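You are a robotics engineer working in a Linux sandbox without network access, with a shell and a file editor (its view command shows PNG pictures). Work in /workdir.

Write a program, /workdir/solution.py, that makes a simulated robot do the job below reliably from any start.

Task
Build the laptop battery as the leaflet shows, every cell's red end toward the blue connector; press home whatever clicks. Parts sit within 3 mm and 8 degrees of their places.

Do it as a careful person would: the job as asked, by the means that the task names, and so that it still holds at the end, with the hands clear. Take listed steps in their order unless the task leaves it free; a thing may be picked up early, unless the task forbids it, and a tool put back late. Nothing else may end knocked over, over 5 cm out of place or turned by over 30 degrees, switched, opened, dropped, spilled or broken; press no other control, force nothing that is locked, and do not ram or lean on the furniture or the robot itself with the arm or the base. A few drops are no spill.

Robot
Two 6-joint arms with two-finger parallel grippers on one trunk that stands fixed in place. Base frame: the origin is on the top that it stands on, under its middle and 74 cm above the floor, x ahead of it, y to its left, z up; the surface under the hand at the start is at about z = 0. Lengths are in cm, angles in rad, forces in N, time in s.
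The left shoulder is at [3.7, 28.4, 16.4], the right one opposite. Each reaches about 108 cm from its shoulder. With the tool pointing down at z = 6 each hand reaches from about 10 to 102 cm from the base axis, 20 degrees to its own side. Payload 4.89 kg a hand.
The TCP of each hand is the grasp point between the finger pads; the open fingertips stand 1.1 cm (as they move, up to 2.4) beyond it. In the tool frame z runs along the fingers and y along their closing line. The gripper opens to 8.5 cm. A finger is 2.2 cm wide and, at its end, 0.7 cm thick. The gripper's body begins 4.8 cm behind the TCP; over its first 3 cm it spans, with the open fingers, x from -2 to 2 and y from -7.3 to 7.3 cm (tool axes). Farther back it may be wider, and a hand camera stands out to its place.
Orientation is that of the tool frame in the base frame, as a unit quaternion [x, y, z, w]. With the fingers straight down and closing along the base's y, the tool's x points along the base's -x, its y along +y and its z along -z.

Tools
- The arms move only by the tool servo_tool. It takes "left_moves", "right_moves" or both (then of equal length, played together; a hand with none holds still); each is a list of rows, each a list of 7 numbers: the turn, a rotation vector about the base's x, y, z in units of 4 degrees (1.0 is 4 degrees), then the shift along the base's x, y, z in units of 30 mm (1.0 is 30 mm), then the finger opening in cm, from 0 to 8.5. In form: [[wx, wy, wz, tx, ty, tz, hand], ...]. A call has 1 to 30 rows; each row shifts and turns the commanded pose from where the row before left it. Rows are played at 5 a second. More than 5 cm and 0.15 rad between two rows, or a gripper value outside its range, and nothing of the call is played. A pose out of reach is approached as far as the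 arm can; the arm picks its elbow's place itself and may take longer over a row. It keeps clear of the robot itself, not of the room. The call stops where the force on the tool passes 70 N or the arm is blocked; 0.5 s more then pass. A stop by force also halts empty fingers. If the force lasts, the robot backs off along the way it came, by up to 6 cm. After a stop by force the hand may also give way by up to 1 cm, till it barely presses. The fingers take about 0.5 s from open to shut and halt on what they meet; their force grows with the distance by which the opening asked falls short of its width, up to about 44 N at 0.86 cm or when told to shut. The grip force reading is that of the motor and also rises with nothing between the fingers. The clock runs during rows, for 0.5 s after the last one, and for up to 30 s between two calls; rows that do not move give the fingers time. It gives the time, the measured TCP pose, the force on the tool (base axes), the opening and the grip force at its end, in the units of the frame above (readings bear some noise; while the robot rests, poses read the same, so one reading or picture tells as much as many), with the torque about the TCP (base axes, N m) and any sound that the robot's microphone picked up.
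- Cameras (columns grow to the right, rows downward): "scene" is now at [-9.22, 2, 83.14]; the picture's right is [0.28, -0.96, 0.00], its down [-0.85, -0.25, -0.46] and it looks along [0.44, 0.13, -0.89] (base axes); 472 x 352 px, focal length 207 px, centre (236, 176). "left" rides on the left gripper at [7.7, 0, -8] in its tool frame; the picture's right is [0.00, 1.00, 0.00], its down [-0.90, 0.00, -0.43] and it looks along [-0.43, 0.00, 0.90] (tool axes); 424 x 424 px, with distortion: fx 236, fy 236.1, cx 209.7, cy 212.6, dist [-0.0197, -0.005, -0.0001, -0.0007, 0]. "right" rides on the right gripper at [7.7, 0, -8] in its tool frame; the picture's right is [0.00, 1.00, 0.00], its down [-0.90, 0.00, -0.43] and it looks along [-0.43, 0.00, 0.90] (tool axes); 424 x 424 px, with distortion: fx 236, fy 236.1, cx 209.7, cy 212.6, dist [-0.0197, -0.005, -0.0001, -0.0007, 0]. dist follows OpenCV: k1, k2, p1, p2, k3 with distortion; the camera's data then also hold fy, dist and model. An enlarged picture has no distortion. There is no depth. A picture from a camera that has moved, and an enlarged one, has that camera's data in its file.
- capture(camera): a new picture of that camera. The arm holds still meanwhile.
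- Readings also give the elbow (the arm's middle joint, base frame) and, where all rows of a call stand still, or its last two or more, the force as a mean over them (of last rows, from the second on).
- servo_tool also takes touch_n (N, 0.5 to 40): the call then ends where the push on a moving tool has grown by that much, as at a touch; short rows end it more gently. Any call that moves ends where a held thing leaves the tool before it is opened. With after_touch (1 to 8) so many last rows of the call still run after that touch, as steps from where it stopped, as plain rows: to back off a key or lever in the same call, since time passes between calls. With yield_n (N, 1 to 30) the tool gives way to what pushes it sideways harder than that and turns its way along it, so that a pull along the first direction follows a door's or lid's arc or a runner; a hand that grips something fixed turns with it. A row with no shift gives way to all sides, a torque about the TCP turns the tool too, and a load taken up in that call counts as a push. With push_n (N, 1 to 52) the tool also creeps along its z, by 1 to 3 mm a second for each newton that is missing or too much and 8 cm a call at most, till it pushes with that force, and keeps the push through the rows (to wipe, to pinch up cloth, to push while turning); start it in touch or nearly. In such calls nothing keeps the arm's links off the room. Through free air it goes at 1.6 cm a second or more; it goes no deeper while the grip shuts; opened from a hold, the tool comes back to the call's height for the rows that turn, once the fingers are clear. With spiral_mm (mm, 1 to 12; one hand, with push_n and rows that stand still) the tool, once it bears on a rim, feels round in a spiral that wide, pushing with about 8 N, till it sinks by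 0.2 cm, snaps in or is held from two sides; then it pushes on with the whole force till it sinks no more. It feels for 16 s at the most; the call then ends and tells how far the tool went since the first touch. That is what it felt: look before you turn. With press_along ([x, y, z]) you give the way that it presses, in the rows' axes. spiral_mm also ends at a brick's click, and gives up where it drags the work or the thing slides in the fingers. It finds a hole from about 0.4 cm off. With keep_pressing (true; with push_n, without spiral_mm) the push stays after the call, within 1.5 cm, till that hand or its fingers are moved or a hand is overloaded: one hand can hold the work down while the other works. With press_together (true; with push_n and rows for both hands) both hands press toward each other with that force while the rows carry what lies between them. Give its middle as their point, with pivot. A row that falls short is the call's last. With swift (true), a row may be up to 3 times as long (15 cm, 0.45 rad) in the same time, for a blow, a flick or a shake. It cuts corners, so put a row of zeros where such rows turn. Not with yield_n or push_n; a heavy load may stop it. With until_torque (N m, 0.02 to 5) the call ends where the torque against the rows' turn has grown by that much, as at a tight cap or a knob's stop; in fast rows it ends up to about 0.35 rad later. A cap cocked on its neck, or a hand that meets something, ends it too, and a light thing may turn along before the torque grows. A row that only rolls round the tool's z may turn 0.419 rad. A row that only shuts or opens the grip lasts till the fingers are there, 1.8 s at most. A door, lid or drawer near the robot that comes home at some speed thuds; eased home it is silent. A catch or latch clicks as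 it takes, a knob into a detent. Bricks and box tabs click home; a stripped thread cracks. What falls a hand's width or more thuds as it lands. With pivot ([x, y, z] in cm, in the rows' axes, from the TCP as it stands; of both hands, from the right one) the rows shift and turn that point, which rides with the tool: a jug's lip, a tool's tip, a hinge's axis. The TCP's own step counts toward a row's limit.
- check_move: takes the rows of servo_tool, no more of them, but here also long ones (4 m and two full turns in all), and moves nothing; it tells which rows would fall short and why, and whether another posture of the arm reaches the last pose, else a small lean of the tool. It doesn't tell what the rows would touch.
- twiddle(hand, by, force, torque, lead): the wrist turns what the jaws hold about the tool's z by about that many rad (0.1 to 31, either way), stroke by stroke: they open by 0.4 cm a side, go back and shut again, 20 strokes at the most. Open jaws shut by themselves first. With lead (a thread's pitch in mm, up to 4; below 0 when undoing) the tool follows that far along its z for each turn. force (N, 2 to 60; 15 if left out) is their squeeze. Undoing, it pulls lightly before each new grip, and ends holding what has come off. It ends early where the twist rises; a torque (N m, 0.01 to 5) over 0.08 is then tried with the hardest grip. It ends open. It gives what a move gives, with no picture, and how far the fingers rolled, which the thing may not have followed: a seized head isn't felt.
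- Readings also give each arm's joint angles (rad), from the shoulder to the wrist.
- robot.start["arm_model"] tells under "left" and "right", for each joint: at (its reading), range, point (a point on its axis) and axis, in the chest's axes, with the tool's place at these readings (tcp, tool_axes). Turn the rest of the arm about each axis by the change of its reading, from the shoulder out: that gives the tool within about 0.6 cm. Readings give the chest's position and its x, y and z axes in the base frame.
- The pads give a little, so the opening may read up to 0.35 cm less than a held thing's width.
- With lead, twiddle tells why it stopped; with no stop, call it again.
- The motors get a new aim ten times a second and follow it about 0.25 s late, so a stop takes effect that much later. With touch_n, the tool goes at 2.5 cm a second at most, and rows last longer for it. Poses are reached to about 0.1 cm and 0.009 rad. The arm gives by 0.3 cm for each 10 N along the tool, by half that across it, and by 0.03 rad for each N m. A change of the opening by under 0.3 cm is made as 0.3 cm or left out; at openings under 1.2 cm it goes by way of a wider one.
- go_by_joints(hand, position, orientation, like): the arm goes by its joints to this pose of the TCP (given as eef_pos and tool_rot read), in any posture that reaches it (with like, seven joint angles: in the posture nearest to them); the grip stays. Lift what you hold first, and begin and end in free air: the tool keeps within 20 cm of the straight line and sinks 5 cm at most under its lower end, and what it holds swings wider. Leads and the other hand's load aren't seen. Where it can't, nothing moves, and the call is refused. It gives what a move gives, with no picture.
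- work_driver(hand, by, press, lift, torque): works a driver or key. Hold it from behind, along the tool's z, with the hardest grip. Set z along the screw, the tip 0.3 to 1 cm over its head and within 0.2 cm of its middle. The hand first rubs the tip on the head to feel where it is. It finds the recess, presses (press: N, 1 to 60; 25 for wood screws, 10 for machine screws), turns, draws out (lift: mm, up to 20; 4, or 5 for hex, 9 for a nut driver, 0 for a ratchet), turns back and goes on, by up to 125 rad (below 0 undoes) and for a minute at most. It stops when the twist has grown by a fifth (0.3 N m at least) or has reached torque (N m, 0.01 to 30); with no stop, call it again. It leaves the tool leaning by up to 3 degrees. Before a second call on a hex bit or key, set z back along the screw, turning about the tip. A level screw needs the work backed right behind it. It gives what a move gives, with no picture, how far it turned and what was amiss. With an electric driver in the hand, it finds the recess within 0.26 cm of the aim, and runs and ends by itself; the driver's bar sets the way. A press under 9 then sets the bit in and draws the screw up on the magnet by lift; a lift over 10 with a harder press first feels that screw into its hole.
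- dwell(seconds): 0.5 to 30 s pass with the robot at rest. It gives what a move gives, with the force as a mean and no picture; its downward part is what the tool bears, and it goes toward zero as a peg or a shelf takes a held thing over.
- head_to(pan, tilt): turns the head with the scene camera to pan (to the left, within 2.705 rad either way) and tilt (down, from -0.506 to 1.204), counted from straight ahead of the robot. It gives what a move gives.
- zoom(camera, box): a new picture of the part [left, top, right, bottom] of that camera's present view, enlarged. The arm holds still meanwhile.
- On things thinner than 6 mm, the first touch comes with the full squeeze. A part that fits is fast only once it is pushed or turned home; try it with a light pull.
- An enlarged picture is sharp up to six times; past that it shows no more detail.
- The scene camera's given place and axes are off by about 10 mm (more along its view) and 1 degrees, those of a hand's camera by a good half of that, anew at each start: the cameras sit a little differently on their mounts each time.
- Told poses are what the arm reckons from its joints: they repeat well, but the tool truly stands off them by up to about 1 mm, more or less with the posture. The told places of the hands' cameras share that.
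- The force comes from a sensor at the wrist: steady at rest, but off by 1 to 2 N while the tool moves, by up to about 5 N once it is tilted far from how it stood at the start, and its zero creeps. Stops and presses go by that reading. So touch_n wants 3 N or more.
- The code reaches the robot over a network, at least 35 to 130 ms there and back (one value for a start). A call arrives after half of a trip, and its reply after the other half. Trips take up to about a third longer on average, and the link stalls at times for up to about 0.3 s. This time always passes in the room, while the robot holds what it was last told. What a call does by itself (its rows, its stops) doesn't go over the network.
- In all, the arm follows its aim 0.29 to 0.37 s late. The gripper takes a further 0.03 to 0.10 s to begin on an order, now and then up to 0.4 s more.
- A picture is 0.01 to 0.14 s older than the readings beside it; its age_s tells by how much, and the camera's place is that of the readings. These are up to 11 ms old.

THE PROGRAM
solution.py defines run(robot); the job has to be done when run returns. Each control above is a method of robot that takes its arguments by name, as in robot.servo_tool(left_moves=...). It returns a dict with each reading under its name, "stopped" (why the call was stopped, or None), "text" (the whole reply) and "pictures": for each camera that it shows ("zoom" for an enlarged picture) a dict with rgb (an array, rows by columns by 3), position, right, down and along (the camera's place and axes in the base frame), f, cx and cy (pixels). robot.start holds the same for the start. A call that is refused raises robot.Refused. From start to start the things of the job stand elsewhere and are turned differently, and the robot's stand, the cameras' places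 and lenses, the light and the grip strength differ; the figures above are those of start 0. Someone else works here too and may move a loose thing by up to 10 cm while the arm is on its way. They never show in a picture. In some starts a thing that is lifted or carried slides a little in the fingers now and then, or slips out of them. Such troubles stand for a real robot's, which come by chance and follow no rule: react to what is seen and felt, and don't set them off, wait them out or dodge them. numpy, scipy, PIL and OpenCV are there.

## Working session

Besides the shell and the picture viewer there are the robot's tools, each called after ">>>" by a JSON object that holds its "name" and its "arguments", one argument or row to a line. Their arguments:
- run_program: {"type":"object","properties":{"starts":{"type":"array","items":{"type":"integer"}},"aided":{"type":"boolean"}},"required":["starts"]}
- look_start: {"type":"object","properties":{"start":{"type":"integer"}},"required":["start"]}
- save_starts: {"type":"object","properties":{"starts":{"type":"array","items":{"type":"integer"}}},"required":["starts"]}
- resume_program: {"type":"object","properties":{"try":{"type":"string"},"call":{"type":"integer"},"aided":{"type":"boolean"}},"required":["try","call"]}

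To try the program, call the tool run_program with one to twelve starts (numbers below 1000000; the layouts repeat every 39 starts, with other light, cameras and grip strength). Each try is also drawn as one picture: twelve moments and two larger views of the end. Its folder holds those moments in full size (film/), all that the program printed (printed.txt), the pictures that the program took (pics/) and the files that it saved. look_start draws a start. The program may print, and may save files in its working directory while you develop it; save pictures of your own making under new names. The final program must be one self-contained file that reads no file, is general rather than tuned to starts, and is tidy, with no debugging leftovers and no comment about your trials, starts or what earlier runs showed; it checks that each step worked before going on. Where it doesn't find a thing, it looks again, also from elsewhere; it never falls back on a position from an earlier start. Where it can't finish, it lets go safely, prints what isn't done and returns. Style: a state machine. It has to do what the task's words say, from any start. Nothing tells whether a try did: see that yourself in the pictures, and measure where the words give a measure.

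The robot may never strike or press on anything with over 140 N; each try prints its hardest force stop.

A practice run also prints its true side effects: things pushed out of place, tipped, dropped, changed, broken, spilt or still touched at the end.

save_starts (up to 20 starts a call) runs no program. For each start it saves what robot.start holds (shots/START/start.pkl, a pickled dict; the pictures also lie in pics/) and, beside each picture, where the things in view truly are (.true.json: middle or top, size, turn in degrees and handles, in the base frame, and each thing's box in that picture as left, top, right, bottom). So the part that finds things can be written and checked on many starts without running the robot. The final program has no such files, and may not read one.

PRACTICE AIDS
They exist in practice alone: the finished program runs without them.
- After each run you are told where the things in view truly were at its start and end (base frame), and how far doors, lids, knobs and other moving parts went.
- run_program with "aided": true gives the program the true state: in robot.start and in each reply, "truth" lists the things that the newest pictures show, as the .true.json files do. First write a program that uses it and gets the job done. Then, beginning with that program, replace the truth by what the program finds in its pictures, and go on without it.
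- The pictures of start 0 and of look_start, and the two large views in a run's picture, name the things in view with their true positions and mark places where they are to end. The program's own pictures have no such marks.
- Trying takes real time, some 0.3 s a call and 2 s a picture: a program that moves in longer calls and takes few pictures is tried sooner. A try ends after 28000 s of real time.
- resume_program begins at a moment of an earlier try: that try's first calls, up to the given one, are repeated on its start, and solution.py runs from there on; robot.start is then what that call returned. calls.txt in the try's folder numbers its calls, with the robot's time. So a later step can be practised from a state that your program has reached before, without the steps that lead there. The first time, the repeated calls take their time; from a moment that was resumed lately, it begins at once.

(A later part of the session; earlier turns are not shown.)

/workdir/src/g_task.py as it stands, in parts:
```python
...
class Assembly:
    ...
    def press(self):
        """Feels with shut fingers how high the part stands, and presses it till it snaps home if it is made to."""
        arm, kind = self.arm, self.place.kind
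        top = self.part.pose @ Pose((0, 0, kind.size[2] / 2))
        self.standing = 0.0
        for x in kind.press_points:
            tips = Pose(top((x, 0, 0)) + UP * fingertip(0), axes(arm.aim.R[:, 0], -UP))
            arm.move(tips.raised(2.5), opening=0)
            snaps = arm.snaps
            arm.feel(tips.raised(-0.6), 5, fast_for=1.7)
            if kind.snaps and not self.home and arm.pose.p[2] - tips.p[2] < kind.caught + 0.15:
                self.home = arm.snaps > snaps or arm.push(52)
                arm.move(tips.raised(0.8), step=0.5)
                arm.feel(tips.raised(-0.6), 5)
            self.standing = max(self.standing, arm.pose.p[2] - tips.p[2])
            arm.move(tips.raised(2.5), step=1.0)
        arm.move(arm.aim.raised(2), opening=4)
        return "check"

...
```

>>> {"name": "run_program", "arguments": {
  "starts": [0,12,17,5],
  "aided": true
}}

```text
start 0: the program ran to its end; ended at 1318 s after 1120 calls; force stops 0; side effects: none; picture: runs/018_start0/film.png
truly, at the start (base frame, cm): green battery cell middle [22.8, 23.7, 1.9], turned 90.0 degrees; green battery cell middle [42.9, 32.9, 1.9], turned 113.0 degrees; green battery cell middle [28.2, 23.7, 1.9], turned -90.0 degrees; green battery cell middle [22.6, 34.4, 2.1], turned -61.0 degrees; green battery cell middle [33.6, 23.7, 1.9], turned -90.0 degrees; protection board middle [21.8, 5.5, 2.0], turned -90.0 degrees; cell clamp middle [31.5, -12.5, 2.0], turned -82.0 degrees; cell clamp middle [31.5, -17.7, 2.0], turned -100.0 degrees; cell clamp middle [31.5, -22.9, 2.0], turned -86.0 degrees; connector block middle [42.4, -8.7, 1.6], turned 77.0 degrees; thermal fuse middle [42.3, -28.1, 1.4], turned -35.0 degrees; upper battery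 shell middle [39.5, 5.5, 1.8], turned -90.0 degrees; battery leaflet middle [56.2, 3.6, 13.3], turned -91.0 degrees; lower battery shell middle [29.8, 5.5, 2.2], turned -90.0 degrees; grey job board middle [30.3, 5.5, 1.0], turned -90.0 degrees; orange cloth middle [28.8, -53.1, 1.7], its own corners [[26.4, -49.2, 0.1], [21.1, -56.9, 0.3], [31.8, -61.6, 0.1], [39.6, -44.0, 0.1]], 29% lying open
truly, at the end (base frame, cm): contact plate middle [29.6, 14.1, 2.1], turned -90.0 degrees; contact plate middle [29.6, 7.3, 2.3], turned -91.0 degrees; contact plate middle [29.6, 0.3, 2.5], turned -90.0 degrees; contact plate middle [29.6, -6.6, 2.7], turned -90.0 degrees; green battery cell middle [26.5, 47.6, 0.9], turned -158.0 degrees; green battery cell middle [30.8, -3.2, 2.6], turned -90.0 degrees; green battery cell middle [28.5, 3.9, 2.4], turned -90.0 degrees; green battery cell middle [30.8, 10.7, 2.2], turned -90.0 degrees; green battery cell middle [28.6, 10.7, 2.2], turned -90.0 degrees; green battery cell middle [30.8, 3.8, 2.4], turned -90.0 degrees; protection board middle [32.3, 3.8, 2.5], turned -90.0 degrees; cell clamp middle [32.2, -4.5, 3.4], turned -90.0 degrees; cell clamp middle [29.7, 1.8, 3.6], turned 90.0 degrees; cell clamp middle [29.7, -5.0, 3.8], turned -91.0 degrees; connector block middle [30.5, -7.9, 3.2], turned 90.0 degrees; thermal fuse middle [28.3, -7.9, 3.0], turned -90.0 degrees
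real 1748 s | 15 seen, off: ['2:plate[ 0.1 -0.   0.4] y0 t8', '3:plate[ 0.1 -0.   0.6] y0 t0', '5:cell[-0.   0.1  0.3] y0 t2', '6:cell[0.1 0.1 0.5] y0 t2', '8:cell[-0.1 -0.   0.3] y0 t2', '10: fuse[-0.1 -0.   0.6] y0 t2', '11:ector[-0.  -0.   0.7] y0 t2', '12:board[-0.   0.1  0.4] y0 t2', '13:clamp[ 0.8  0.7 -0. ] y21 t2', '14:clamp[-0.1  0.1  0.4] y0 t2', '15:clamp[-0.1  0.   0.6] y-1 t2'] | 10 notes: The cell clamp at (-5.7, -0.2) cm from the shell's middle could not be | SKIPPED cell clamp at (-5.7, -0.2) cm from the shell's middle | The upper shell is not where it was. | The battery is built.

start 12: the program ran to its end; ended at 1110 s after 907 calls; force stops 0; side effects: none; picture: runs/018_start12/film.png
truly, at the start (base frame, cm): green battery cell middle [38.5, 31.5, 2.0], turned 109.0 degrees; green battery cell middle [47.4, 42.3, 1.9], turned -33.0 degrees; green battery cell middle [44.2, 28.5, 1.9], turned 96.0 degrees; connector block middle [48.2, -7.0, 1.6], turned -33.0 degrees; thermal fuse middle [41.6, -26.7, 0.4], turned -171.0 degrees; upper battery shell middle [46.0, 10.7, 1.8], turned 93.0 degrees; battery leaflet middle [62.0, 12.4, 13.3], turned -87.0 degrees; lower battery shell middle [34.8, 10.5, 2.2], turned -90.0 degrees; grey job board middle [35.3, 10.5, 1.0], turned -90.0 degrees
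truly, at the end (base frame, cm): green battery cell middle [35.7, 11.2, 2.1], turned -90.0 degrees; green battery cell middle [33.5, 11.4, 2.1], turned -91.0 degrees; green battery cell middle [35.7, 4.5, 2.1], turned -90.0 degrees; protection board middle [26.8, 10.5, 2.0], turned -90.0 degrees; connector block middle [35.5, -0.4, 2.5], turned -90.0 degrees; upper battery shell middle [34.9, 10.5, 2.8], turned -90.0 degrees
real 1251 s | 15 seen, off: ['5:cell[ 0.2 -0.   0. ] y0 t45', '6:cell[ 0. -0.  0.] y0 t45', '7:cell[-0.1  0.1  0. ] y0 t45'] | 20 notes: The protection board has moved. | The protection board at (-0.9, 2.3) cm from the shell's middle could n | SKIPPED protection board at (-0.9, 2.3) cm from the shell's middle | The battery is built.

start 17: the program ran to its end; ended at 1320 s after 1093 calls; force stops 0; side effects: none; picture: runs/018_start17/film.png
truly, at the start (base frame, cm): green battery cell middle [18.9, 31.7, 1.9], turned -90.0 degrees; green battery cell middle [42.9, 32.1, 1.9], turned -1.0 degrees; green battery cell middle [24.6, 35.6, 1.9], turned 71.0 degrees; green battery cell middle [30.0, 26.3, 2.2], turned -168.0 degrees; green battery cell middle [34.4, 40.2, 1.7], turned -114.0 degrees; green battery cell middle [40.7, 26.4, 1.9], turned 132.0 degrees; protection board middle [21.8, 5.5, 2.0], turned -90.0 degrees; connector block middle [44.8, 7.1, 1.1], turned 1.0 degrees; thermal fuse middle [49.7, -23.5, 0.4], turned 98.0 degrees; upper battery shell middle [39.5, 5.5, 1.8], turned -90.0 degrees; battery leaflet middle [57.3, 2.0, 13.3], turned -90.0 degrees; lower battery shell middle [29.8, 5.5, 2.2], turned -90.0 degrees; grey job board middle [30.3, 5.5, 1.0], turned -90.0 degrees
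truly, at the end (base frame, cm): green battery cell middle [28.5, 13.4, 2.1], turned -90.0 degrees; green battery cell middle [30.8, 13.3, 2.1], turned -90.0 degrees; green battery cell middle [28.5, -0.2, 2.1], turned -91.0 degrees; green battery cell middle [30.8, 6.5, 2.1], turned -90.0 degrees; cell clamp middle [31.5, -22.1, 1.7], turned -86.0 degrees; connector block middle [30.5, -5.2, 2.5], turned -91.0 degrees; upper battery shell middle [29.9, 5.2, 3.2], turned -90.0 degrees
real 1520 s | 16 seen, off: ['3:plate[-0.1  0.   0. ] y0 t8', '7:cell[-0.1 -0.   0. ] y0 t22', '8:cell[-0.1 -0.   0. ] y0 t45', '16:shell[ 0.4 -0.   0.4] y0 t1'] | 15 notes: pick: the fingers missed the cell clamp | The cell clamp at (8.0, -0.2) cm from the shell's middle could not be  | SKIPPED cell clamp at (8.0, -0.2) cm from the shell's middle | The battery is built.

start 5: the program ran to its end; ended at 1300 s after 1011 calls; force stops 0; side effects: none; picture: runs/018_start5/film.png
truly, at the start (base frame, cm): green battery cell middle [32.5, 42.9, 1.9], turned -159.0 degrees; green battery cell middle [33.2, 28.7, 1.9], turned -90.0 degrees; green battery cell middle [45.5, 42.9, 1.9], turned -26.0 degrees; green battery cell middle [40.6, 32.2, 1.9], turned 122.0 degrees; cell clamp middle [36.5, -7.5, 2.0], turned -82.0 degrees; cell clamp middle [36.5, -12.7, 2.0], turned -100.0 degrees; cell clamp middle [36.5, -17.9, 2.0], turned -86.0 degrees; connector block middle [47.1, -9.2, 1.6], turned 118.0 degrees; thermal fuse middle [47.5, -20.2, 1.4], turned -1.0 degrees; upper battery shell middle [44.5, 10.5, 1.8], turned -90.0 degrees; battery leaflet middle [61.2, 3.4, 13.3], turned -91.0 degrees; lower battery shell middle [34.8, 10.5, 2.2], turned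 -90.0 degrees; grey job board middle [35.3, 10.5, 1.0], turned -90.0 degrees
truly, at the end (base frame, cm): green battery cell middle [33.6, 18.5, 2.1], turned -90.0 degrees; green battery cell middle [35.8, 18.4, 2.1], turned -90.0 degrees; green battery cell middle [33.6, 11.6, 2.1], turned -90.0 degrees; green battery cell middle [35.8, 11.6, 2.1], turned -90.0 degrees; connector block middle [35.5, -0.2, 2.5], turned -90.0 degrees; upper battery shell middle [34.9, 10.2, 3.2], turned -90.0 degrees
real 1476 s | 16 seen, off: ['16:shell[ 0.4 -0.   0.4] y0 t1'] | 3 notes: The cell at (6.0, -1.4) cm from the shell's middle could not be put in | SKIPPED cell at (6.0, -1.4) cm from the shell's middle | The battery is built.
```

```bash
cd /workdir; for s in 0 12 17 5; do echo == $s; grep -n -v "^\[\|^   " runs/018_start$s/trace.txt | cut -c1-120 | uniq -c -f1; grep '!!' runs/018_start$s/trace.txt | grep -v "heard: snap" | cut -c1-160; grep mount runs/018_start$s/trace.txt; done
```

```text
== 0
      1 163:The cell at (6.0, -1.4) cm from the shell's middle could not be put in.
      1 164:SKIPPED cell at (6.0, -1.4) cm from the shell's middle
      1 243:insert: the part slipped out of the fingers
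      1 257:pick: the fingers missed the cell clamp
      1 310:insert: the cell clamp does not go in
      1 335:pick: the part slipped out of the fingers
      1 339:The cell clamp at (-5.7, -0.2) cm from the shell's middle could not be put in.
      1 340:SKIPPED cell clamp at (-5.7, -0.2) cm from the shell's middle
      1 391:The upper shell is not where it was.
      1 417:The battery is built.
   !! stopped in row 5 (right hand): the held thing left the tool; the commanded pose is now the measured one t=780.9 [30.09  6.04  8.14]
   !! stopped in row 2 (right hand): the held thing left the tool; the commanded pose is now the measured one t=1078.3 [30.31 10.69  7.76]
   mount left [6, 6, 6, 6, 6, 6, 6] rms 0.014 [29.74  5.53  1.11] y-90.00
   mount right [6, 6, 6, 6, 6, 6, 6] rms 0.007 [29.8   5.62  0.97] y-89.89
== 12
      1 83:The cell has moved.
      1 86:The cell is not where it was.
      6 173:examine: no free way for the left arm
      1 190:The cell at (6.0, -1.4) cm from the shell's middle could not be put in.
      1 191:SKIPPED cell at (6.0, -1.4) cm from the shell's middle
      7 269:The protection board has moved.
      1 306:The protection board at (-0.9, 2.3) cm from the shell's middle could not be put in.
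      1 307:SKIPPED protection board at (-0.9, 2.3) cm from the shell's middle
      1 389:The battery is built.
   mount left [6, 6, 6, 6, 6, 6, 6] rms 0.009 [34.83 10.52  1.05] y-89.90
   mount right [6, 6, 6, 6, 6, 6, 6] rms 0.020 [34.81 10.46  0.88] y-89.91
== 17
      1 96:insert: the part slipped out of the fingers
      1 155:The cell has moved.
      1 158:The cell is not where it was.
      1 167:pick: the part slipped out of the fingers
      3 310:pick: the fingers missed the cell clamp
      1 372:The cell clamp is not where it was.
      4 379:pick: the fingers missed the cell clamp
      1 408:The cell clamp at (8.0, -0.2) cm from the shell's middle could not be put in.
      1 409:SKIPPED cell clamp at (8.0, -0.2) cm from the shell's middle
      1 443:The battery is built.
   !! stopped in row 7 (left hand): the held thing left the tool; the commanded pose is now the measured one t=319.9 [30.44 19.27  8.08]
   !! stopped in row 6 (left hand): the held thing left the tool; the commanded pose is now the measured one t=490.1 [37.32 27.69  5.19]
   mount left [6, 6, 6, 6, 6, 6, 6] rms 0.011 [29.8   5.5   1.04] y-90.02
   mount right [6, 6, 6, 6, 6, 6, 6] rms 0.015 [29.89  5.43  0.96] y-90.08
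== 5
      1 178:The cell at (6.0, -1.4) cm from the shell's middle could not be put in.
      1 179:SKIPPED cell at (6.0, -1.4) cm from the shell's middle
      1 345:The battery is built.
   mount left [6, 6, 6, 6, 6, 6, 6] rms 0.011 [34.77 10.5   1.06] y-90.10
   mount right [6, 6, 6, 6, 6, 6, 6] rms 0.010 [34.98 10.45  0.98] y-90.04
```

```bash
cd /workdir; for s in 0 12 17 5; do echo == $s; grep "JUDGE" runs/018_start$s/trace.txt | sed 's/JUDGE //; s/standing/st/; s/home //; s/contact //' | cut -c4-110; done
```

```text
== 0
plate sup 0.88 off [-0.06 -0.01 -0.02] deg 5.7 st 0.00 False
plate sup 0.87 off [ 0.03 -0.02  0.08] deg 0.3 st 0.00 False
plate sup 0.88 off [0.09 0.03 0.06] deg 0.2 st 0.00 False
plate sup 0.78 off [0.03 0.05 0.02] deg 0.5 st 0.00 False
cell sup 0.56 off [0.09 0.04 0.16] deg 1.0 st 0.00 False
cell sup 0.50 off [0.13 0.04 0.06] deg 0.4 st 0.00 False
cell sup 0.57 off [ 0.07 -0.    0.3 ] deg 1.6 st 0.00 False
cell sup 0.54 off [-0.01  0.03  0.19] deg 1.0 st 0.00 False
cell sup 0.61 off [0.07 0.05 0.3 ] deg 0.7 st 0.00 False
thermal fuse sup 0.94 off [0.23 0.   0.15] deg 0.4 st 0.00 True
connector sup 0.72 off [0.17 0.01 0.11] deg 1.4 st 0.08 True
protection board sup 0.70 off [-0.42  0.16  0.03] deg 3.3 st 0.05 False
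cell clamp sup 0.84 off [ 0.04 -0.02  0.12] deg 1.0 st 0.03 True
cell clamp sup 0.90 off [-0.05  0.02  0.05] deg 1.1 st 0.08 True
upper shell sup 0.27 off [-0.13 -0.26 -0.08] deg 1.3 st 0.00 False
== 12
plate sup 0.78 off [-0.06 -0.02  0.18] deg 0.6 st 0.00 False
plate sup 0.84 off [-0.01  0.03  0.09] deg 0.4 st 0.00 False
plate sup 0.82 off [-0.04  0.05  0.08] deg 0.5 st 0.00 False
plate sup 0.71 off [-0.03 -0.01  0.1 ] deg 3.7 st 0.00 False
cell sup 0.55 off [-0.09  0.05  0.12] deg 1.7 st 0.00 False
cell sup 0.57 off [-0.08  0.03  0.13] deg 0.4 st 0.00 False
cell sup 0.49 off [ 0.18 -0.03  0.08] deg 0.8 st 0.00 False
cell sup 0.53 off [0.02 0.02 0.2 ] deg 0.1 st 0.00 False
cell sup 0.51 off [ 0.22 -0.03  0.08] deg 1.2 st 0.00 False
thermal fuse sup 0.95 off [ 0.03 -0.    0.11] deg 0.9 st 0.07 True
connector sup 0.78 off [-0.03 -0.02  0.18] deg 1.0 st 0.12 True
cell clamp sup 0.91 off [-0.04 -0.    0.16] deg 2.1 st 0.00 True
cell clamp sup 0.84 off [-0.05  0.    0.18] deg 0.3 st 0.05 True
cell clamp sup 0.79 off [-0.06  0.02  0.04] deg 2.0 st 0.03 True
upper shell sup 0.61 off [-0.55 -0.04  0.07] deg 0.6 st 0.03 True
== 17
plate sup 0.83 off [-0.01  0.01  0.03] deg 0.8 st 0.00 False
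plate sup 0.87 off [ 0.06 -0.03 -0.01] deg 0.2 st 0.00 False
plate sup 0.87 off [ 0.04  0.02 -0.02] deg 0.5 st 0.00 False
plate sup 0.73 off [ 0.01 -0.05 -0.03] deg 1.1 st 0.00 False
cell sup 0.56 off [0.02 0.06 0.1 ] deg 1.7 st 0.00 False
cell sup 0.58 off [0.21 0.02 0.26] deg 1.6 st 0.00 False
cell sup 0.48 off [0.13 0.01 0.06] deg 0.9 st 0.00 False
cell sup 0.55 off [-0.07 -0.08  0.12] deg 1.7 st 0.00 False
cell sup 0.52 off [-0.04 -0.1   0.16] deg 1.8 st 0.00 False
cell sup 0.61 off [0.06 0.04 0.24] deg 1.1 st 0.00 False
thermal fuse sup 0.85 off [ 0.19 -0.01  0.11] deg 1.0 st 0.00 True
connector sup 0.61 off [0.21 0.   0.11] deg 1.2 st 0.05 True
protection board sup 0.69 off [-0.06  0.11  0.06] deg 2.6 st 0.00 False
cell clamp sup 0.94 off [-0.04 -0.01  0.11] deg 1.1 st 0.00 True
cell clamp sup 0.95 off [-0.08  0.01  0.05] deg 0.7 st 0.00 True
upper shell sup 0.61 off [0.14 0.1  0.11] deg 0.5 st 0.40 False
== 5
plate sup 0.88 off [ 0.04 -0.04  0.05] deg 0.4 st 0.00 False
plate sup 0.86 off [-0.01  0.08  0.04] deg 0.5 st 0.00 False
plate sup 0.90 off [ 0.   -0.03  0.02] deg 0.6 st 0.00 False
plate sup 0.73 off [ 0.08 -0.04  0.07] deg 3.2 st 0.00 False
cell sup 0.59 off [-0.15  0.05  0.08] deg 1.6 st 0.00 False
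cell sup 0.54 off [0.11 0.   0.28] deg 1.6 st 0.00 False
cell sup 0.44 off [ 0.04 -0.04  0.11] deg 1.5 st 0.00 False
cell sup 0.54 off [-0.07 -0.    0.11] deg 1.3 st 0.00 False
cell sup 0.48 off [ 0.14 -0.    0.04] deg 0.7 st 0.00 False
thermal fuse sup 0.91 off [0.02 0.01 0.06] deg 0.5 st 0.00 True
connector sup 0.69 off [0.01 0.1  0.08] deg 0.7 st 0.05 True
protection board sup 0.78 off [-0.02  0.12  0.06] deg 1.4 st 0.00 False
cell clamp sup 0.96 off [-0.05  0.01  0.04] deg 0.9 st 0.02 True
cell clamp sup 0.77 off [-0.04  0.01  0.07] deg 2.0 st 0.00 True
cell clamp sup 0.87 off [-0.29  0.02  0.06] deg 1.1 st 0.03 True
upper shell sup 0.72 off [0.26 0.13 0.12] deg 0.9 st 0.45 False
```

```bash
cd /workdir; sed -n 1,42p runs/018_start0/trace.txt | cut -c1-150; grep -n "wer shell" runs/018_start0/trace.txt | cut -c1-140 | sed -n 4,30p
```

```text
[survey] t=0 call=0 
[calibrate] t=6 call=5 
   mount left [6, 6, 6, 6, 6, 6, 6] rms 0.014 [29.74  5.53  1.11] y-90.00
   mount right [6, 6, 6, 6, 6, 6, 6] rms 0.007 [29.8   5.62  0.97] y-89.89
[take_stock] t=57 call=55 
   take_in v19 {'cell': 6, ' fuse': 1, 'ector': 1, 'board': 1, 'shell': 1}
   take_in v20 {'cell': 6}
   take_in v21 {'cell': 6}
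   take_in v22 {'cell': 1}
   take_in v23 {}
   leaflet [46.26  4.02 -0.03] 43.0 clutter [array([ 31.21, -47.15,   1.97])]
   plate [ 23.3 -23.3   1.9] 90; plate [ 23.3 -19.5   1.9] 90; plate [ 23.3 -15.7   1.9] 90; plate [ 23.3 -11.9   1.9] 90; clamp [ 31.5 -17.6   2. ] -
[examine] t=68 call=70 contact plate [-11.18  -0.25]
   #14 wer shell v[24, 25] sup 0.66 [29.8   5.61  0.97] y-89.9 t0.0 d[-0.   -0.01  0.  ] w[ 0. -0.  0.] T[29.8, 5.5, 2.2] y-90 t0
   recognise act plate v[26, 27, 28] #27 sup 0.67 [ 23.33 -11.91   1.89] y90.1 t0.0 R2[ 0. -0.  1.] T[23.3, -12.0, 1.9] y-90 t0
   plan right fit cost 0.4 open 5.60 roll 52 z[ 0.  0. -1.]
[pick] t=83 call=84 
   #28 act plate v[29] sup 0.89 [ 23.29 -11.9    1.89] y90.1 t0.0 d[-0.03  0.02 -0.  ] w[-0.   0.   0.1] T[23.3, -12.0, 1.9] y-90 t0
[insert] t=99 call=91 
   #29 act plate v[30] sup 0.70 [29.46 16.68  5.22] y90.1 t2.7 d[ 0.04  0.   -0.01] w[ 0.  -2.4 -0.1] T[29.5, 16.6, 5.2] y-90 t0
   #30 act plate v[30] sup 0.71 [29.46 16.51  5.47] y89.9 t3.2 d[ 0.21 -0.   -0.26] w[-0.1 -2.9  0. ] T[29.5, 16.6, 5.2] y-90 t0
   HOLD act plate truth-expected (tool axes) [ 0.11 -0.04  0.01] tilt 0; taken [ 0.04  0.   -0.01]
   feel (4,) touch left [0.07 0.04 0.36] F [-0.6 -0.9  0.7] w 4.56  gap 0.10
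[press] t=115 call=103 
[check] t=116 call=104 
   #31 wer shell v[32, 33] sup 0.62 [29.86  5.63  0.97] y-90.0 t0.0 d[0.06 0.01 0.  ] w[-0.  -0.  -0.1] T[29.8, 5.5, 2.2] y-90 t0
   #32 act plate v[31, 34] sup 0.88 [29.61 16.74  2.05] y90.1 t5.7 d[-0.06 -0.01 -0.02] w[ 0.  -5.7  0.1] T[29.6, 16.6, 2.1] y-90 t6
   JUDGE contact plate sup 0.88 off [-0.06 -0.01 -0.02] deg 5.7 standing 0.00 home False
[examine] t=120 call=109 contact plate [-4.32 -0.25]
   recognise act plate v[35, 36, 37] #45 sup 0.68 [ 23.33 -15.71   1.87] y90.0 t0.0 R2[ 0. -0.  1.] T[23.3, -15.8, 1.9] y-90 t0
   plan right fit cost 0.5 open 5.60 roll 58 z[ 0.  0. -1.]
[pick] t=130 call=119 
   #46 act plate v[38] sup 0.87 [ 23.29 -15.7    1.87] y90.2 t0.0 d[-0.04  0.02 -0.  ] w[-0.  -0.   0.1] T[23.3, -15.8, 1.9] y-90 t0
[insert] t=146 call=126 
   #47 act plate v[39] sup 0.74 [29.66  9.96  5.41] y90.2 t0.7 d[ 0.    0.   -0.01] w[ 0.1  1.  -0.1] T[29.7, 9.8, 5.4] y-90 t0
   #48 act plate v[39] sup 0.72 [29.64  9.75  5.71] y90.2 t0.8 d[ 0.21  0.02 -0.31] w[ 0.  -0.5 -0. ] T[29.7, 9.8, 5.4] y-90 t0
   HOLD act plate truth-expected (tool axes) [ 0.16 -0.04 -0.  ] tilt 0; taken [ 0.    0.   -0.01]
   feel (4,) touch left [0.06 0.05 0.85] F [-1.2 -0.5  0.3] w 4.56  gap 0.59
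   feel (4,) touch left [-0.07 -0.01  0.3 ] F [-1.6  0.1  0.8] w 4.56  gap 0.04
[press] t=165 call=139 
[check] t=166 call=140 
   #49 wer shell v[41, 42] sup 0.67 [29.9   5.6   0.97] y-89.9 t0.0 d[ 0.04 -0.03 -0.  ] w[ 0.  -0.   0.1] T[29.9, 5.5, 2.2] y-90 t0
57:   #67 wer shell v[50, 51] sup 0.71 [29.88  5.56  0.97] y-89.9 t0.0 d[-0.02 -0.04 -0.  ] w[ 0. -0. -0.] T[29.9, 5.5, 2.2] y-90 t0
72:   #85 wer shell v[59, 60] sup 0.71 [29.87  5.6   0.97] y-89.9 t0.0 d[-0.01  0.04 -0.  ] w[-0. -0. -0.] T[29.9, 5.5, 2.2] y-90 t0
76:   #87 wer shell v[62, 63] sup 0.68 [29.83  5.51  1.11] y-90.0 t0.0 d[-0.04 -0.09  0.  ] w[-0.  -0.  -0.1] T[29.9, 5.5, 2.2] y-90 t0
89:   #93 wer shell v[69, 70] sup 0.77 [29.82  5.49  1.11] y-90.0 t0.0 d[-0.01 -0.02 -0.  ] w[ 0. -0.  0.] T[29.9, 5.5, 2.2] y-90 t0
105:   #100 wer shell v[77, 78] sup 0.72 [29.82  5.52  1.11] y-90.0 t0.0 d[ 0.01  0.02 -0.  ] w[ 0. -0.  0.] T[29.9, 5.5, 2.2] y-90 t0
121:   #107 wer shell v[85, 86] sup 0.69 [29.84  5.5   1.11] y-90.0 t0.0 d[ 0.02 -0.01 -0.  ] w[-0. -0. -0.] T[29.9, 5.5, 2.2] y-90 t0
137:   #114 wer shell v[93, 94] sup 0.77 [29.83  5.51  1.11] y-90.0 t0.0 d[-0.01  0.01 -0.  ] w[ 0. -0.  0.] T[29.9, 5.5, 2.2] y-90 t0
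153:   #121 wer shell v[101, 102] sup 0.69 [29.8   5.51  1.11] y-90.0 t0.0 d[-0.03  0.    0.  ] w[-0. -0. -0.] T[29.9, 5.5, 2.2] y-90 t0
166:   #123 wer shell v[111, 112] sup 0.66 [29.88  5.61  0.97] y-89.9 t0.0 d[0.08 0.09 0.  ] w[ 0.  -0.   0.1] T[29.9, 5.5, 2.2] y-90 t0
189:   #143 wer shell v[123, 124] sup 0.74 [29.9   5.5   0.97] y-89.9 t0.0 d[ 0.01 -0.1   0.  ] w[ 0.  -0.  -0.1] T[29.9, 5.6, 2.2] y-90 t0
216:   #165 wer shell v[136, 137] sup 0.69 [29.91  5.49  0.97] y-89.9 t0.0 d[ 0.01 -0.01  0.  ] w[ 0. -0. -0.] T[29.9, 5.5, 2.2] y-90 t0
233:   #172 wer shell v[144, 145] sup 0.55 [29.9   5.23  0.97] y-89.9 t0.0 d[-0.01 -0.25  0.  ] w[ 0. -0.  0.] T[29.9, 5.5, 2.2] y-90 t0
251:   #181 wer shell v[154, 155] sup 0.51 [29.9   5.33  0.97] y-89.9 t0.0 d[0.  0.1 0. ] w[ 0. -0.  0.] T[29.9, 5.5, 2.2] y-90 t0
260:   #185 wer shell v[159, 160] sup 0.52 [29.89  5.28  0.97] y-89.9 t0.0 d[-0.01 -0.05  0.  ] w[ 0. -0.  0.] T[29.9, 5.5, 2.2] y-90 t0
280:   #191 wer shell v[165, 166] sup 0.51 [29.91  5.19  0.97] y-89.8 t0.0 d[ 0.02 -0.09  0.  ] w[-0. -0.  0.] T[29.9, 5.6, 2.2] y-90 t0
295:   #194 wer shell v[168, 169] sup 0.49 [29.89  5.24  0.97] y-89.9 t0.0 d[-0.02  0.05  0.  ] w[ 0. -0. -0.] T[29.9, 5.6, 2.2] y-90 t0
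327:   #198 wer shell v[184, 185] sup 0.43 [29.92  5.56  0.97] y-89.9 t0.0 d[0.03 0.32 0.  ] w[ 0. -0. -0.] T[29.9, 5.6, 2.2] y-90 t0
342:   #204 wer shell v[190, 191] sup 0.48 [29.9   5.7   0.97] y-89.9 t0.0 d[-0.02  0.14  0.  ] w[0. 0. 0.] T[29.9, 5.6, 2.2] y-90 t0
367:   #214 wer shell v[200, 201] sup 0.55 [29.9   5.66  0.97] y-89.9 t0.0 d[ 0.   -0.04  0.  ] w[ 0.   0.  -0.1] T[29.9, 5.5, 2.2] y-90 t0
386:   #221 wer shell v[208, 209] sup 0.66 [29.89  5.61  0.97] y-89.9 t0.0 d[-0.01 -0.05  0.  ] w[ 0. -0.  0.] T[29.9, 5.5, 2.2] y-90 t0
413:   #228 wer shell v[218, 219] sup 0.51 [29.9   5.46  0.97] y-90.0 t0.0 d[ 0.   -0.15  0.  ] w[ 0. -0. -0.] T[29.9, 2.9, 2.5] y-90 t2
```

```bash
cd /workdir; sed -n 140,166p runs/018_start0/trace.txt | cut -c1-150; echo; sed -n 165,176p runs/018_start12/trace.txt | cut -c1-150; sed -n 3,9p runs/018_start12/trace.txt | tail -1 >/dev/null; echo; sed -n 158,172p runs/018_start5/trace.txt | cut -c1-150; for s in 0 12 5; do grep -m1 "plate \[" runs/018_start$s/trace.txt | tr ';' '\n' | grep " cell" | tr '\n' ';'; echo; done
```

```text
[examine] t=459 call=363 cell [-0.89 -1.35]
   recognise cell v[96, 97] #117 sup 0.86 [42.82 32.88  1.99] y113.4 t0.0 R2[0. 0. 1.] T[42.9, 32.9, 1.9] y113 t1
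   plan left fit cost 0.6 open 2.90 roll -73 z[-0.  0. -1.]
[pick] t=463 call=370 
   #118 cell v[98] sup 0.80 [42.83 32.86  1.99] y113.3 t0.1 d[ 0.01 -0.02 -0.  ] w[ 0.   0.  -0.1] T[42.9, 32.9, 1.9] y113 t1
[insert] t=478 call=379 
   #119 cell v[99] sup 0.61 [28.55  6.33  6.41] y-90.5 t1.2 d[ 0.04  0.01 -0.04] w[-0.   1.3  0.2] T[28.6, 6.4, 6.3] y-90 t1
   #120 cell v[99] sup 0.59 [28.57  5.96  7.38] y-90.8 t6.5 d[ 0.41 -0.01 -1.01] w[-0.  -6.4  0.5] T[28.6, 6.4, 6.3] y-90 t1
   HOLD cell truth-expected (tool axes) [-0.03 -0.04  0.07] tilt 1; taken [ 0.04  0.01 -0.04]
   feel (4,) free left [0.05 0.03 0.06] F [-1.1  0.6  0.3] w 1.8  gap 1.06
[press] t=493 call=388 
   feel (5,) touch left [0.06 0.01 0.54] F [-0.5  0.1  1.6] w 0.0 
[check] t=500 call=392 
   #121 wer shell v[101, 102] sup 0.69 [29.8   5.51  1.11] y-90.0 t0.0 d[-0.03  0.    0.  ] w[-0. -0. -0.] T[29.9, 5.5, 2.2] y-90 t0
   #122 cell v[100, 103] sup 0.61 [28.5   6.33  2.51] y-89.9 t0.7 d[0.07 0.05 0.3 ] w[ 0.3 -0.7  0.1] T[28.6, 6.5, 2.1] y-90 t0
   JUDGE cell sup 0.61 off [0.07 0.05 0.3 ] deg 0.7 standing 0.00 home False
[examine] t=504 call=397 cell [ 5.97 -1.35]
[examine] t=507 call=410 cell [ 5.97 -1.35]
[examine] t=510 call=423 cell [ 5.97 -1.35]
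[examine] t=512 call=436 cell [ 5.97 -1.35]
[examine] t=514 call=449 cell [ 5.97 -1.35]
[examine] t=517 call=462 cell [ 5.97 -1.35]
[examine] t=519 call=475 cell [ 5.97 -1.35]
The cell at (6.0, -1.4) cm from the shell's middle could not be put in.
SKIPPED cell at (6.0, -1.4) cm from the shell's middle
[examine] t=521 call=488 thermal fuse [10.86 -1.59]
   #123 wer shell v[111, 112] sup 0.66 [29.88  5.61  0.97] y-89.9 t0.0 d[0.08 0.09 0.  ] w[ 0.  -0.   0.1] T[29.9, 5.5, 2.2] y-90 t0

   feel (5,) touch left [0.04 0.03 0.56] F [-0.1 -0.6  1.1] w 0.0 
[check] t=504 call=413 
   #131 wer shell v[107, 108] sup 0.67 [34.92 10.5   1.05] y-89.9 t0.0 d[ 0.04 -0.01  0.  ] w[ 0.   0.  -0.1] T[34.9, 10.5, 2.2] y-90 t0
   #132 cell v[106, 109] sup 0.51 [33.55 11.16  2.23] y-89.8 t1.2 d[ 0.22 -0.03  0.08] w[0.1 1.2 0.1] T[33.5, 11.4, 2.1] y-90 t0
   JUDGE cell sup 0.51 off [ 0.22 -0.03  0.08] deg 1.2 standing 0.00 home False
[examine] t=508 call=418 cell [ 5.97 -1.35]
   #133 wer shell v[111, 112] sup 0.71 [34.88 10.4   0.88] y-89.9 t0.0 d[-0.04 -0.1  -0.  ] w[ 0. -0.  0.] T[34.9, 10.5, 2.2] y-90 t0
[examine] t=532 call=436 cell [ 5.97 -1.35]
examine: no free way for the left arm
[recover] t=532 call=438 
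[examine] t=532 call=438 cell [ 5.97 -1.35]
examine: no free way for the left arm

[examine] t=511 call=407 cell [ 5.97 -1.35]
   #123 wer shell v[111, 112] sup 0.75 [35.06 10.45  0.98] y-90.0 t0.0 d[ 0.22 -0.05  0.  ] w[-0.  -0.   0.1] T[34.9, 10.5, 2.2] y-90 t0
[examine] t=534 call=425 cell [ 5.97 -1.35]
   #124 wer shell v[114, 115] sup 0.70 [34.88 10.51  1.06] y-90.1 t0.0 d[-0.18  0.06  0.  ] w[ 0.   0.  -0.1] T[34.9, 10.5, 2.2] y-90 t0
   #125 wer shell v[117, 118] sup 0.77 [35.06 10.43  0.98] y-90.1 t0.0 d[ 0.18 -0.08  0.  ] w[ 0. -0.  0.] T[34.9, 10.5, 2.2] y-90 t0
[examine] t=566 call=449 cell [ 5.97 -1.35]
   #126 wer shell v[120, 121] sup 0.62 [34.87 10.49  1.06] y-90.2 t0.0 d[-0.19  0.06  0.  ] w[ 0.   0.  -0.1] T[34.9, 10.5, 2.2] y-90 t0
   #127 wer shell v[123, 124] sup 0.76 [35.08 10.43  0.98] y-90.1 t0.0 d[ 0.21 -0.05  0.  ] w[ 0.  -0.   0.1] T[34.9, 10.5, 2.2] y-90 t0
[examine] t=601 call=475 cell [ 5.97 -1.35]
   #128 wer shell v[126, 127] sup 0.67 [34.87 10.51  1.06] y-90.1 t0.0 d[-0.21  0.07  0.  ] w[ 0.  0. -0.] T[34.9, 10.5, 2.2] y-90 t0
   #129 wer shell v[129, 130] sup 0.74 [35.07 10.44  0.98] y-90.0 t0.0 d[ 0.2  -0.07  0.  ] w[ 0.  -0.   0.1] T[34.9, 10.5, 2.2] y-90 t0
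[examine] t=637 call=503 cell [ 5.97 -1.35]
   #130 wer shell v[132, 133] sup 0.66 [34.87 10.5   1.06] y-90.1 t0.0 d[-0.2   0.06  0.  ] w[ 0.  -0.  -0.1] T[34.9, 10.5, 2.2] y-90 t0
   #131 wer shell v[135, 136] sup 0.77 [35.07 10.43  0.98] y-90.0 t0.0 d[ 0.21 -0.07  0.  ] w[ 0. -0.  0.] T[34.9, 10.5, 2.2] y-90 t0
[examine] t=676 call=533 cell [ 5.97 -1.35]
 cell [22.7 23.6  1.8] 90; cell [22.4 34.3  1.9] -61; cell [28.1 23.7  1.9] -90; cell [33.5 23.7  1.9] -90; cell [42.8 32.9  1.8] 111; cell [26.3 47.7  0.7] -158;
 cell [23.2 36.   1.7] 64; cell [29.8 31.2  1.9] -87; cell [38.5 31.6  1.8] 108; cell [44.3 28.5  1.7] 95; cell [20.1 47.4  0.6] 20; cell [47.9 42.4  0.8] -32;
 cell [22.2 30.7  1.6] -35; cell [33.1 28.7  1.9] -90; cell [40.6 32.   1.7] 121; cell [21.7 41.2  1. ] -134; cell [32.4 42.8  1.9] -159; cell [45.4 42.8  1.8] -25;
```

```bash
cd /workdir; sed -n '236,345p;389,417p' runs/018_start0/trace.txt | grep -v "wer shell\|FINAL" | cut -c1-140 | awk 'length>0' | head -120
```

```text
[examine] t=764 call=668 cell clamp [-5.71 -0.25]
   recognise ell clamp v[147, 148] #175 sup 0.88 [ 31.53 -12.41   1.95] y-81.9 t0.0 R2[-0. -0.  1.] T[31.5, -12.5, 2.0] y-82 t0
   plan right fit cost 0.2 open 2.70 roll -21 z[-0.  0. -1.]
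[pick] t=768 call=675 
   #176 ell clamp v[149] sup 0.94 [ 31.53 -12.38   1.94] y-81.9 t0.1 d[ 0.    0.02 -0.  ] w[-0.  0.  0.] T[31.5, -12.5, 2.0] y-82 t0
[insert] t=779 call=682 
   !! stopped in row 5 (right hand): the held thing left the tool; the commanded pose is now the measured one t=780.9 [30.09  6.04  8.14]
insert: the part slipped out of the fingers
[recover] t=781 call=684 
[search] t=784 call=686 cell clamp [-5.71 -0.25]
   take_in v150 {'clamp': 1, 'shell': -1}
   take_in v151 {'clamp': 1, 'shell': -2}
   take_in v152 {'clamp': 1, 'shell': -2}
   take_in v153 {'shell': -2}
[examine] t=795 call=700 cell clamp [-5.71 -0.25]
   recognise ell clamp v[156, 157] #182 sup 0.54 [38.33 13.09  2.83] y180.0 t3.6 R2[ 0.06 -0.    1.  ] T[32.3, -1.9, 2.9] y-90 t90
   #183 per shell v[156, 157] sup 0.85 [39.54  5.78  1.84] y-89.9 t0.6 d[ 0.05  0.17 -0.01] w[0.  0.6 0.1] T[39.5, 5.5, 1.8] y-90 t0
   plan right move cost 10.4 open 4.50 roll -46 z[-0.06  0.   -1.  ]
[pick] t=804 call=713 
   #184 ell clamp v[158] sup 0.48 [38.32 13.11  2.84] y-179.8 t3.6 d[-0.01  0.02  0.  ] w[-0.   0.   0.2] T[32.3, -1.9, 2.9] y-90 t90
pick: the fingers missed the cell clamp
[recover] t=812 call=718 
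[examine] t=816 call=720 cell clamp [-5.71 -0.25]
   recognise ell clamp v[161, 162] #187 sup 0.89 [ 31.54 -17.62   1.97] y-99.8 t0.0 R2[-0. -0.  1.] T[31.5, -17.7, 2.0] y-100 t0
   plan right fit cost 0.3 open 2.70 roll -31 z[-0.  0. -1.]
[pick] t=824 call=733 
   #188 ell clamp v[163] sup 0.91 [ 31.53 -17.61   1.96] y-99.9 t0.1 d[-0.01  0.01 -0.  ] w[ 0.   0.  -0.1] T[31.5, -17.7, 2.0] y-100 t0
[insert] t=835 call=740 
   #189 ell clamp v[164] sup 0.71 [29.63 10.97  5.91] y-90.3 t2.3 d[-0.05  0.06  0.02] w[0.1 2.4 0.3] T[29.6, 10.9, 6.0] y-90 t1
   #190 ell clamp v[164] sup 0.81 [29.63 10.94  6.12] y-90.1 t21.9 d[-0.06  0.03 -0.19] w[  0.  -21.7   0.1] T[29.6, 10.9, 6.0] y-90 t1
   HOLD ell clamp truth-expected (tool axes) [-0.03 -0.01 -0.08] tilt 1; taken [-0.05  0.06  0.02]
   feel (8,) touch left [-0.02  0.01  0.76] F [-2.2  0.4  1.3] w 1.61  gap 0.34
   feel (8,) touch left [0.   0.04 0.74] F [-1.9  0.   1. ] w 1.61  gap 0.32
   feel (8,) touch left [-0.03 -0.05  0.74] F [-1.3 -0.1  0.8] w 1.61  gap 0.32
   feel (8,) touch left [0.04 0.06 0.77] F [-1.7  0.2  0.3] w 1.61  gap 0.35
   feel (8,) touch left [0.   0.   0.76] F [-1.3  0.2  0.8] w 1.61  gap 0.34
   feel (8,) touch left [-0.02 -0.07  0.77] F [-1.4  0.2  0.8] w 1.61  gap 0.35
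   feel (8,) touch left [0.02 0.   0.73] F [-1.5  0.4  0. ] w 1.61  gap 0.31
   feel (8,) touch left [-0.03  0.02  0.75] F [-2.1 -0.7  1.1] w 1.61  gap 0.33
   feel (8,) touch left [0.01 0.03 0.73] F [-1.5 -0.6  1.4] w 1.61  gap 0.31
   feel (8,) touch left [ 0.   -0.02  0.75] F [-1.8  0.3  1.2] w 1.61  gap 0.33
   feel (8,) touch left [ 0.   -0.02  0.74] F [-1.5  0.2  0.5] w 1.61  gap 0.32
   #192 ell clamp v[167] sup 0.88 [29.66 10.86  6.01] y-89.7 t6.7 d[-0.04 -0.01 -0.05] w[ 0.  -6.6 -0.1] T[29.6, 10.7, 6.0] y-89 t2
   #193 ell clamp v[167] sup 0.88 [29.62 10.87  6.06] y-89.7 t6.5 d[-0.01 -0.   -0.1 ] w[-0.  -6.4 -0.1] T[29.6, 10.7, 6.0] y-89 t2
   HOLD ell clamp truth-expected (tool axes) [ 0.02 -0.17 -0.04] tilt 2; taken [-0.04 -0.01 -0.05]
   feel (8,) touch left [-0.01 -0.01  0.79] F [-1.3 -0.2  1.1] w 1.61  gap 0.37
   feel (8,) touch left [0.05 0.08 0.77] F [-2.6 -0.6  0.4] w 1.61  gap 0.35
   feel (8,) touch left [-0.03 -0.06  0.79] F [-1.3 -0.1  0.9] w 1.61  gap 0.37
   feel (8,) touch left [-0.   -0.02  0.79] F [-1.6 -0.2  0.3] w 1.61  gap 0.37
   feel (8,) touch left [0.01 0.01 0.76] F [-2.1  0.1  0.6] w 1.61  gap 0.34
   feel (8,) touch left [-0.03  0.01  0.76] F [-1.6 -0.3  0.5] w 1.61  gap 0.34
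   feel (8,) touch left [ 0.03 -0.01  0.81] F [-1.6 -1.2  0.9] w 1.61  gap 0.39
   feel (8,) touch left [-0.01 -0.    0.77] F [-1.8 -0.2  0.9] w 1.61  gap 0.35
   feel (8,) touch left [-0.02 -0.01  0.8 ] F [-1.5 -0.1  1. ] w 1.61  gap 0.38
   feel (8,) touch left [0.02 0.05 0.79] F [-2.4 -0.3  0.9] w 1.61  gap 0.37
   feel (8,) touch left [-0.02 -0.03  0.77] F [-1.9  0.8  1. ] w 1.61  gap 0.35
   #195 ell clamp v[170] sup 0.80 [29.63 10.91  5.88] y-89.9 t5.8 d[ 0.03 -0.    0.02] w[ 0.   6.1 -0.1] T[29.6, 10.8, 5.9] y-90 t5
   #196 ell clamp v[170] sup 0.81 [29.34 10.91  6.87] y-89.9 t37.9 d[ 0.39 -0.   -0.94] w[ -0.  -37.7  -0. ] T[29.6, 10.8, 5.9] y-90 t5
   HOLD ell clamp truth-expected (tool axes) [ 0.06 -0.11  0.01] tilt 5; taken [ 0.03 -0.    0.02]
   feel (8,) touch left [ 0.06 -0.07  0.77] F [-2.1 -0.2  0. ] w 1.61  gap 0.35
   feel (8,) touch left [-0.01  0.05  0.75] F [-1.8 -0.6  0.1] w 1.61  gap 0.33
   feel (8,) touch left [-0.02 -0.02  0.72] F [-1.8 -0.1  0.6] w 1.61  gap 0.30
   feel (8,) touch left [ 0.03 -0.02  0.75] F [-1.6  0.   0.6] w 1.61  gap 0.33
   feel (8,) touch left [-0.04  0.06  0.71] F [-1.2 -0.4  0.3] w 1.61  gap 0.29
   feel (8,) touch left [ 0.05 -0.    0.75] F [-1.7 -0.6  0.8] w 1.61  gap 0.33
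   feel (8,) touch left [-0.04 -0.    0.73] F [-1.6 -0.8  0.9] w 1.61  gap 0.31
   feel (8,) touch left [ 0.03 -0.03  0.76] F [-1.4 -0.6  0.4] w 1.61  gap 0.34
   feel (8,) touch left [0.01 0.03 0.74] F [-2.6 -0.2  0.4] w 1.61  gap 0.32
   feel (8,) touch left [ 0.   -0.03  0.76] F [-1.8 -0.9  0.2] w 1.61  gap 0.34
   feel (8,) touch left [ 0.   -0.    0.74] F [-2.  -0.1 -0.1] w 1.61  gap 0.32
insert: the cell clamp does not go in
[recover] t=1013 call=859 
[search] t=1016 call=861 cell clamp [-5.71 -0.25]
   take_in v171 {'clamp': 1, 'shell': -2}
   take_in v172 {'clamp': 1, 'shell': -2}
   take_in v173 {'clamp': 1, 'shell': -2}
   take_in v174 {'clamp': 1, 'shell': -2}
   take_in v175 {'clamp': 1, 'shell': -2}
   take_in v176 {'clamp': 1, 'shell': -2}
   take_in v177 {'clamp': 1, 'shell': -2}
   take_in v178 {'clamp': 1, 'shell': -2}
   take_in v179 {'clamp': 1, 'shell': -2}
   take_in v180 {'clamp': 1, 'shell': -2}
   take_in v181 {'clamp': 1, 'shell': -2}
   take_in v182 {'clamp': 1, 'shell': -2}
   take_in v183 {'shell': -2}
[examine] t=1057 call=908 cell clamp [-5.71 -0.25]
   recognise ell clamp v[186, 187] #199 sup 0.92 [30.31 10.65  3.16] y-69.5 t1.4 R2[-0.02 -0.01  1.  ] T[30.3, 10.5, 3.2] y-69 t2
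   #200 per shell v[186, 187] sup 0.38 [29.77  8.29  1.5 ] y-89.8 t3.0 d[0.1  0.01 0.03] w[-0.7 -2.1  0.1] T[39.5, 5.6, 1.8] y-90 t0
   #201 per shell v[186, 187] sup 0.36 [29.31  4.52  1.94] y88.6 t1.0 d[-0.24 -0.38  0.32] w[ 0.7 -0.4 -1.9] T[39.5, 5.6, 1.8] y-90 t0
   plan right move cost 10.5 open 4.50 roll 59 z[-0.02  0.02 -1.  ]
[pick] t=1063 call=919 
   #202 ell clamp v[188] sup 0.94 [30.24 10.68  3.16] y-68.7 t1.4 d[-0.08  0.03 -0.  ] w[-0.  -0.   0.8] T[30.3, 10.5, 3.2] y-69 t2
   !! stopped in row 2 (right hand): the held thing left the tool; the commanded pose is now the measured one t=1078.3 [30.31 10.69  7.76]
pick: the part slipped out of the fingers
[recover] t=1078 call=928 
[search] t=1081 call=930 cell clamp [-5.71 -0.25]
   take_in v189 {'shell': -2}
The cell clamp at (-5.7, -0.2) cm from the shell's middle could not be put in.
SKIPPED cell clamp at (-5.7, -0.2) cm from the shell's middle
[examine] t=1085 call=933 cell clamp [ 1.16 -0.25]
   recognise ell clamp v[192, 193] #205 sup 0.91 [31.58 12.17  3.21] y-28.5 t1.2 R2[-0.01  0.02  1.  ] T[31.5, 12.0, 3.2] y-29 t4
   #206 per shell v[192, 193] sup 0.42 [29.7   8.22  1.32] y-90.4 t3.2 d[ 0.04 -0.06 -0.15] w[ 0.2 -2.9 -0.5] T[39.5, 5.6, 1.8] y-90 t0
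   #207 per shell v[192, 193] sup 0.63 [29.82  4.55  1.59] y91.4 t0.5 d[ 0.26 -0.35 -0.03] w[-0.1  0.3  1. ] T[39.5, 5.6, 1.8] y-90 t0
[examine] t=1209 call=1040 upper shell [0. 0.]
   recognise per shell v[211, 212] #223 sup 0.40 [29.63  4.78  1.66] y90.3 t1.4 R2[0.02 0.   1.  ] T[39.5, 5.6, 1.8] y-90 t0
The upper shell is not where it was.
[examine] t=1213 call=1046 upper shell [0. 0.]
   recognise per shell v[213, 214] #224 sup 0.48 [29.67  8.09  1.67] y-89.9 t1.1 R2[0.01 0.02 1.  ] T[39.5, 5.6, 1.8] y-90 t0
   plan right fit cost 0.3 open 7.00 roll 38 z[ 0.02 -0.01 -1.  ]
[pick] t=1216 call=1053 
   #225 per shell v[215] sup 0.44 [29.63  8.27  1.67] y-90.7 t1.1 d[-0.05  0.18 -0.  ] w[-0.   0.  -0.9] T[39.5, 5.6, 1.8] y-90 t0
[insert] t=1230 call=1060 
   #226 per shell v[216] sup 0.27 [29.8   5.58  6.71] y-89.1 t0.5 d[0.05 0.05 0.01] w[ 0.  -0.4 -0.9] T[39.5, 5.6, 1.8] y-90 t0
   #227 per shell v[216] sup 0.40 [29.74  5.87  5.88] y-89.5 t4.3 d[-0.24  0.1   0.84] w[ 0.2 -4.3 -0.5] T[39.5, 5.6, 1.8] y-90 t0
   HOLD per shell truth-expected (tool axes) [ 0.03 -9.69  4.86] tilt 0; taken [ 0.02 -0.01  0.  ]
   feel (8,) free left [-0.02  0.01  0.07] F [-2.   0.7 -0.4] w 5.59  gap -0.35
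[press] t=1243 call=1069 
   feel (5,) free left [0.01 0.03 0.07] F [-1.8 -1.4  3.7] w 0.0 
   push False F [-15.4 -15.   67.3] dz -0.10
```

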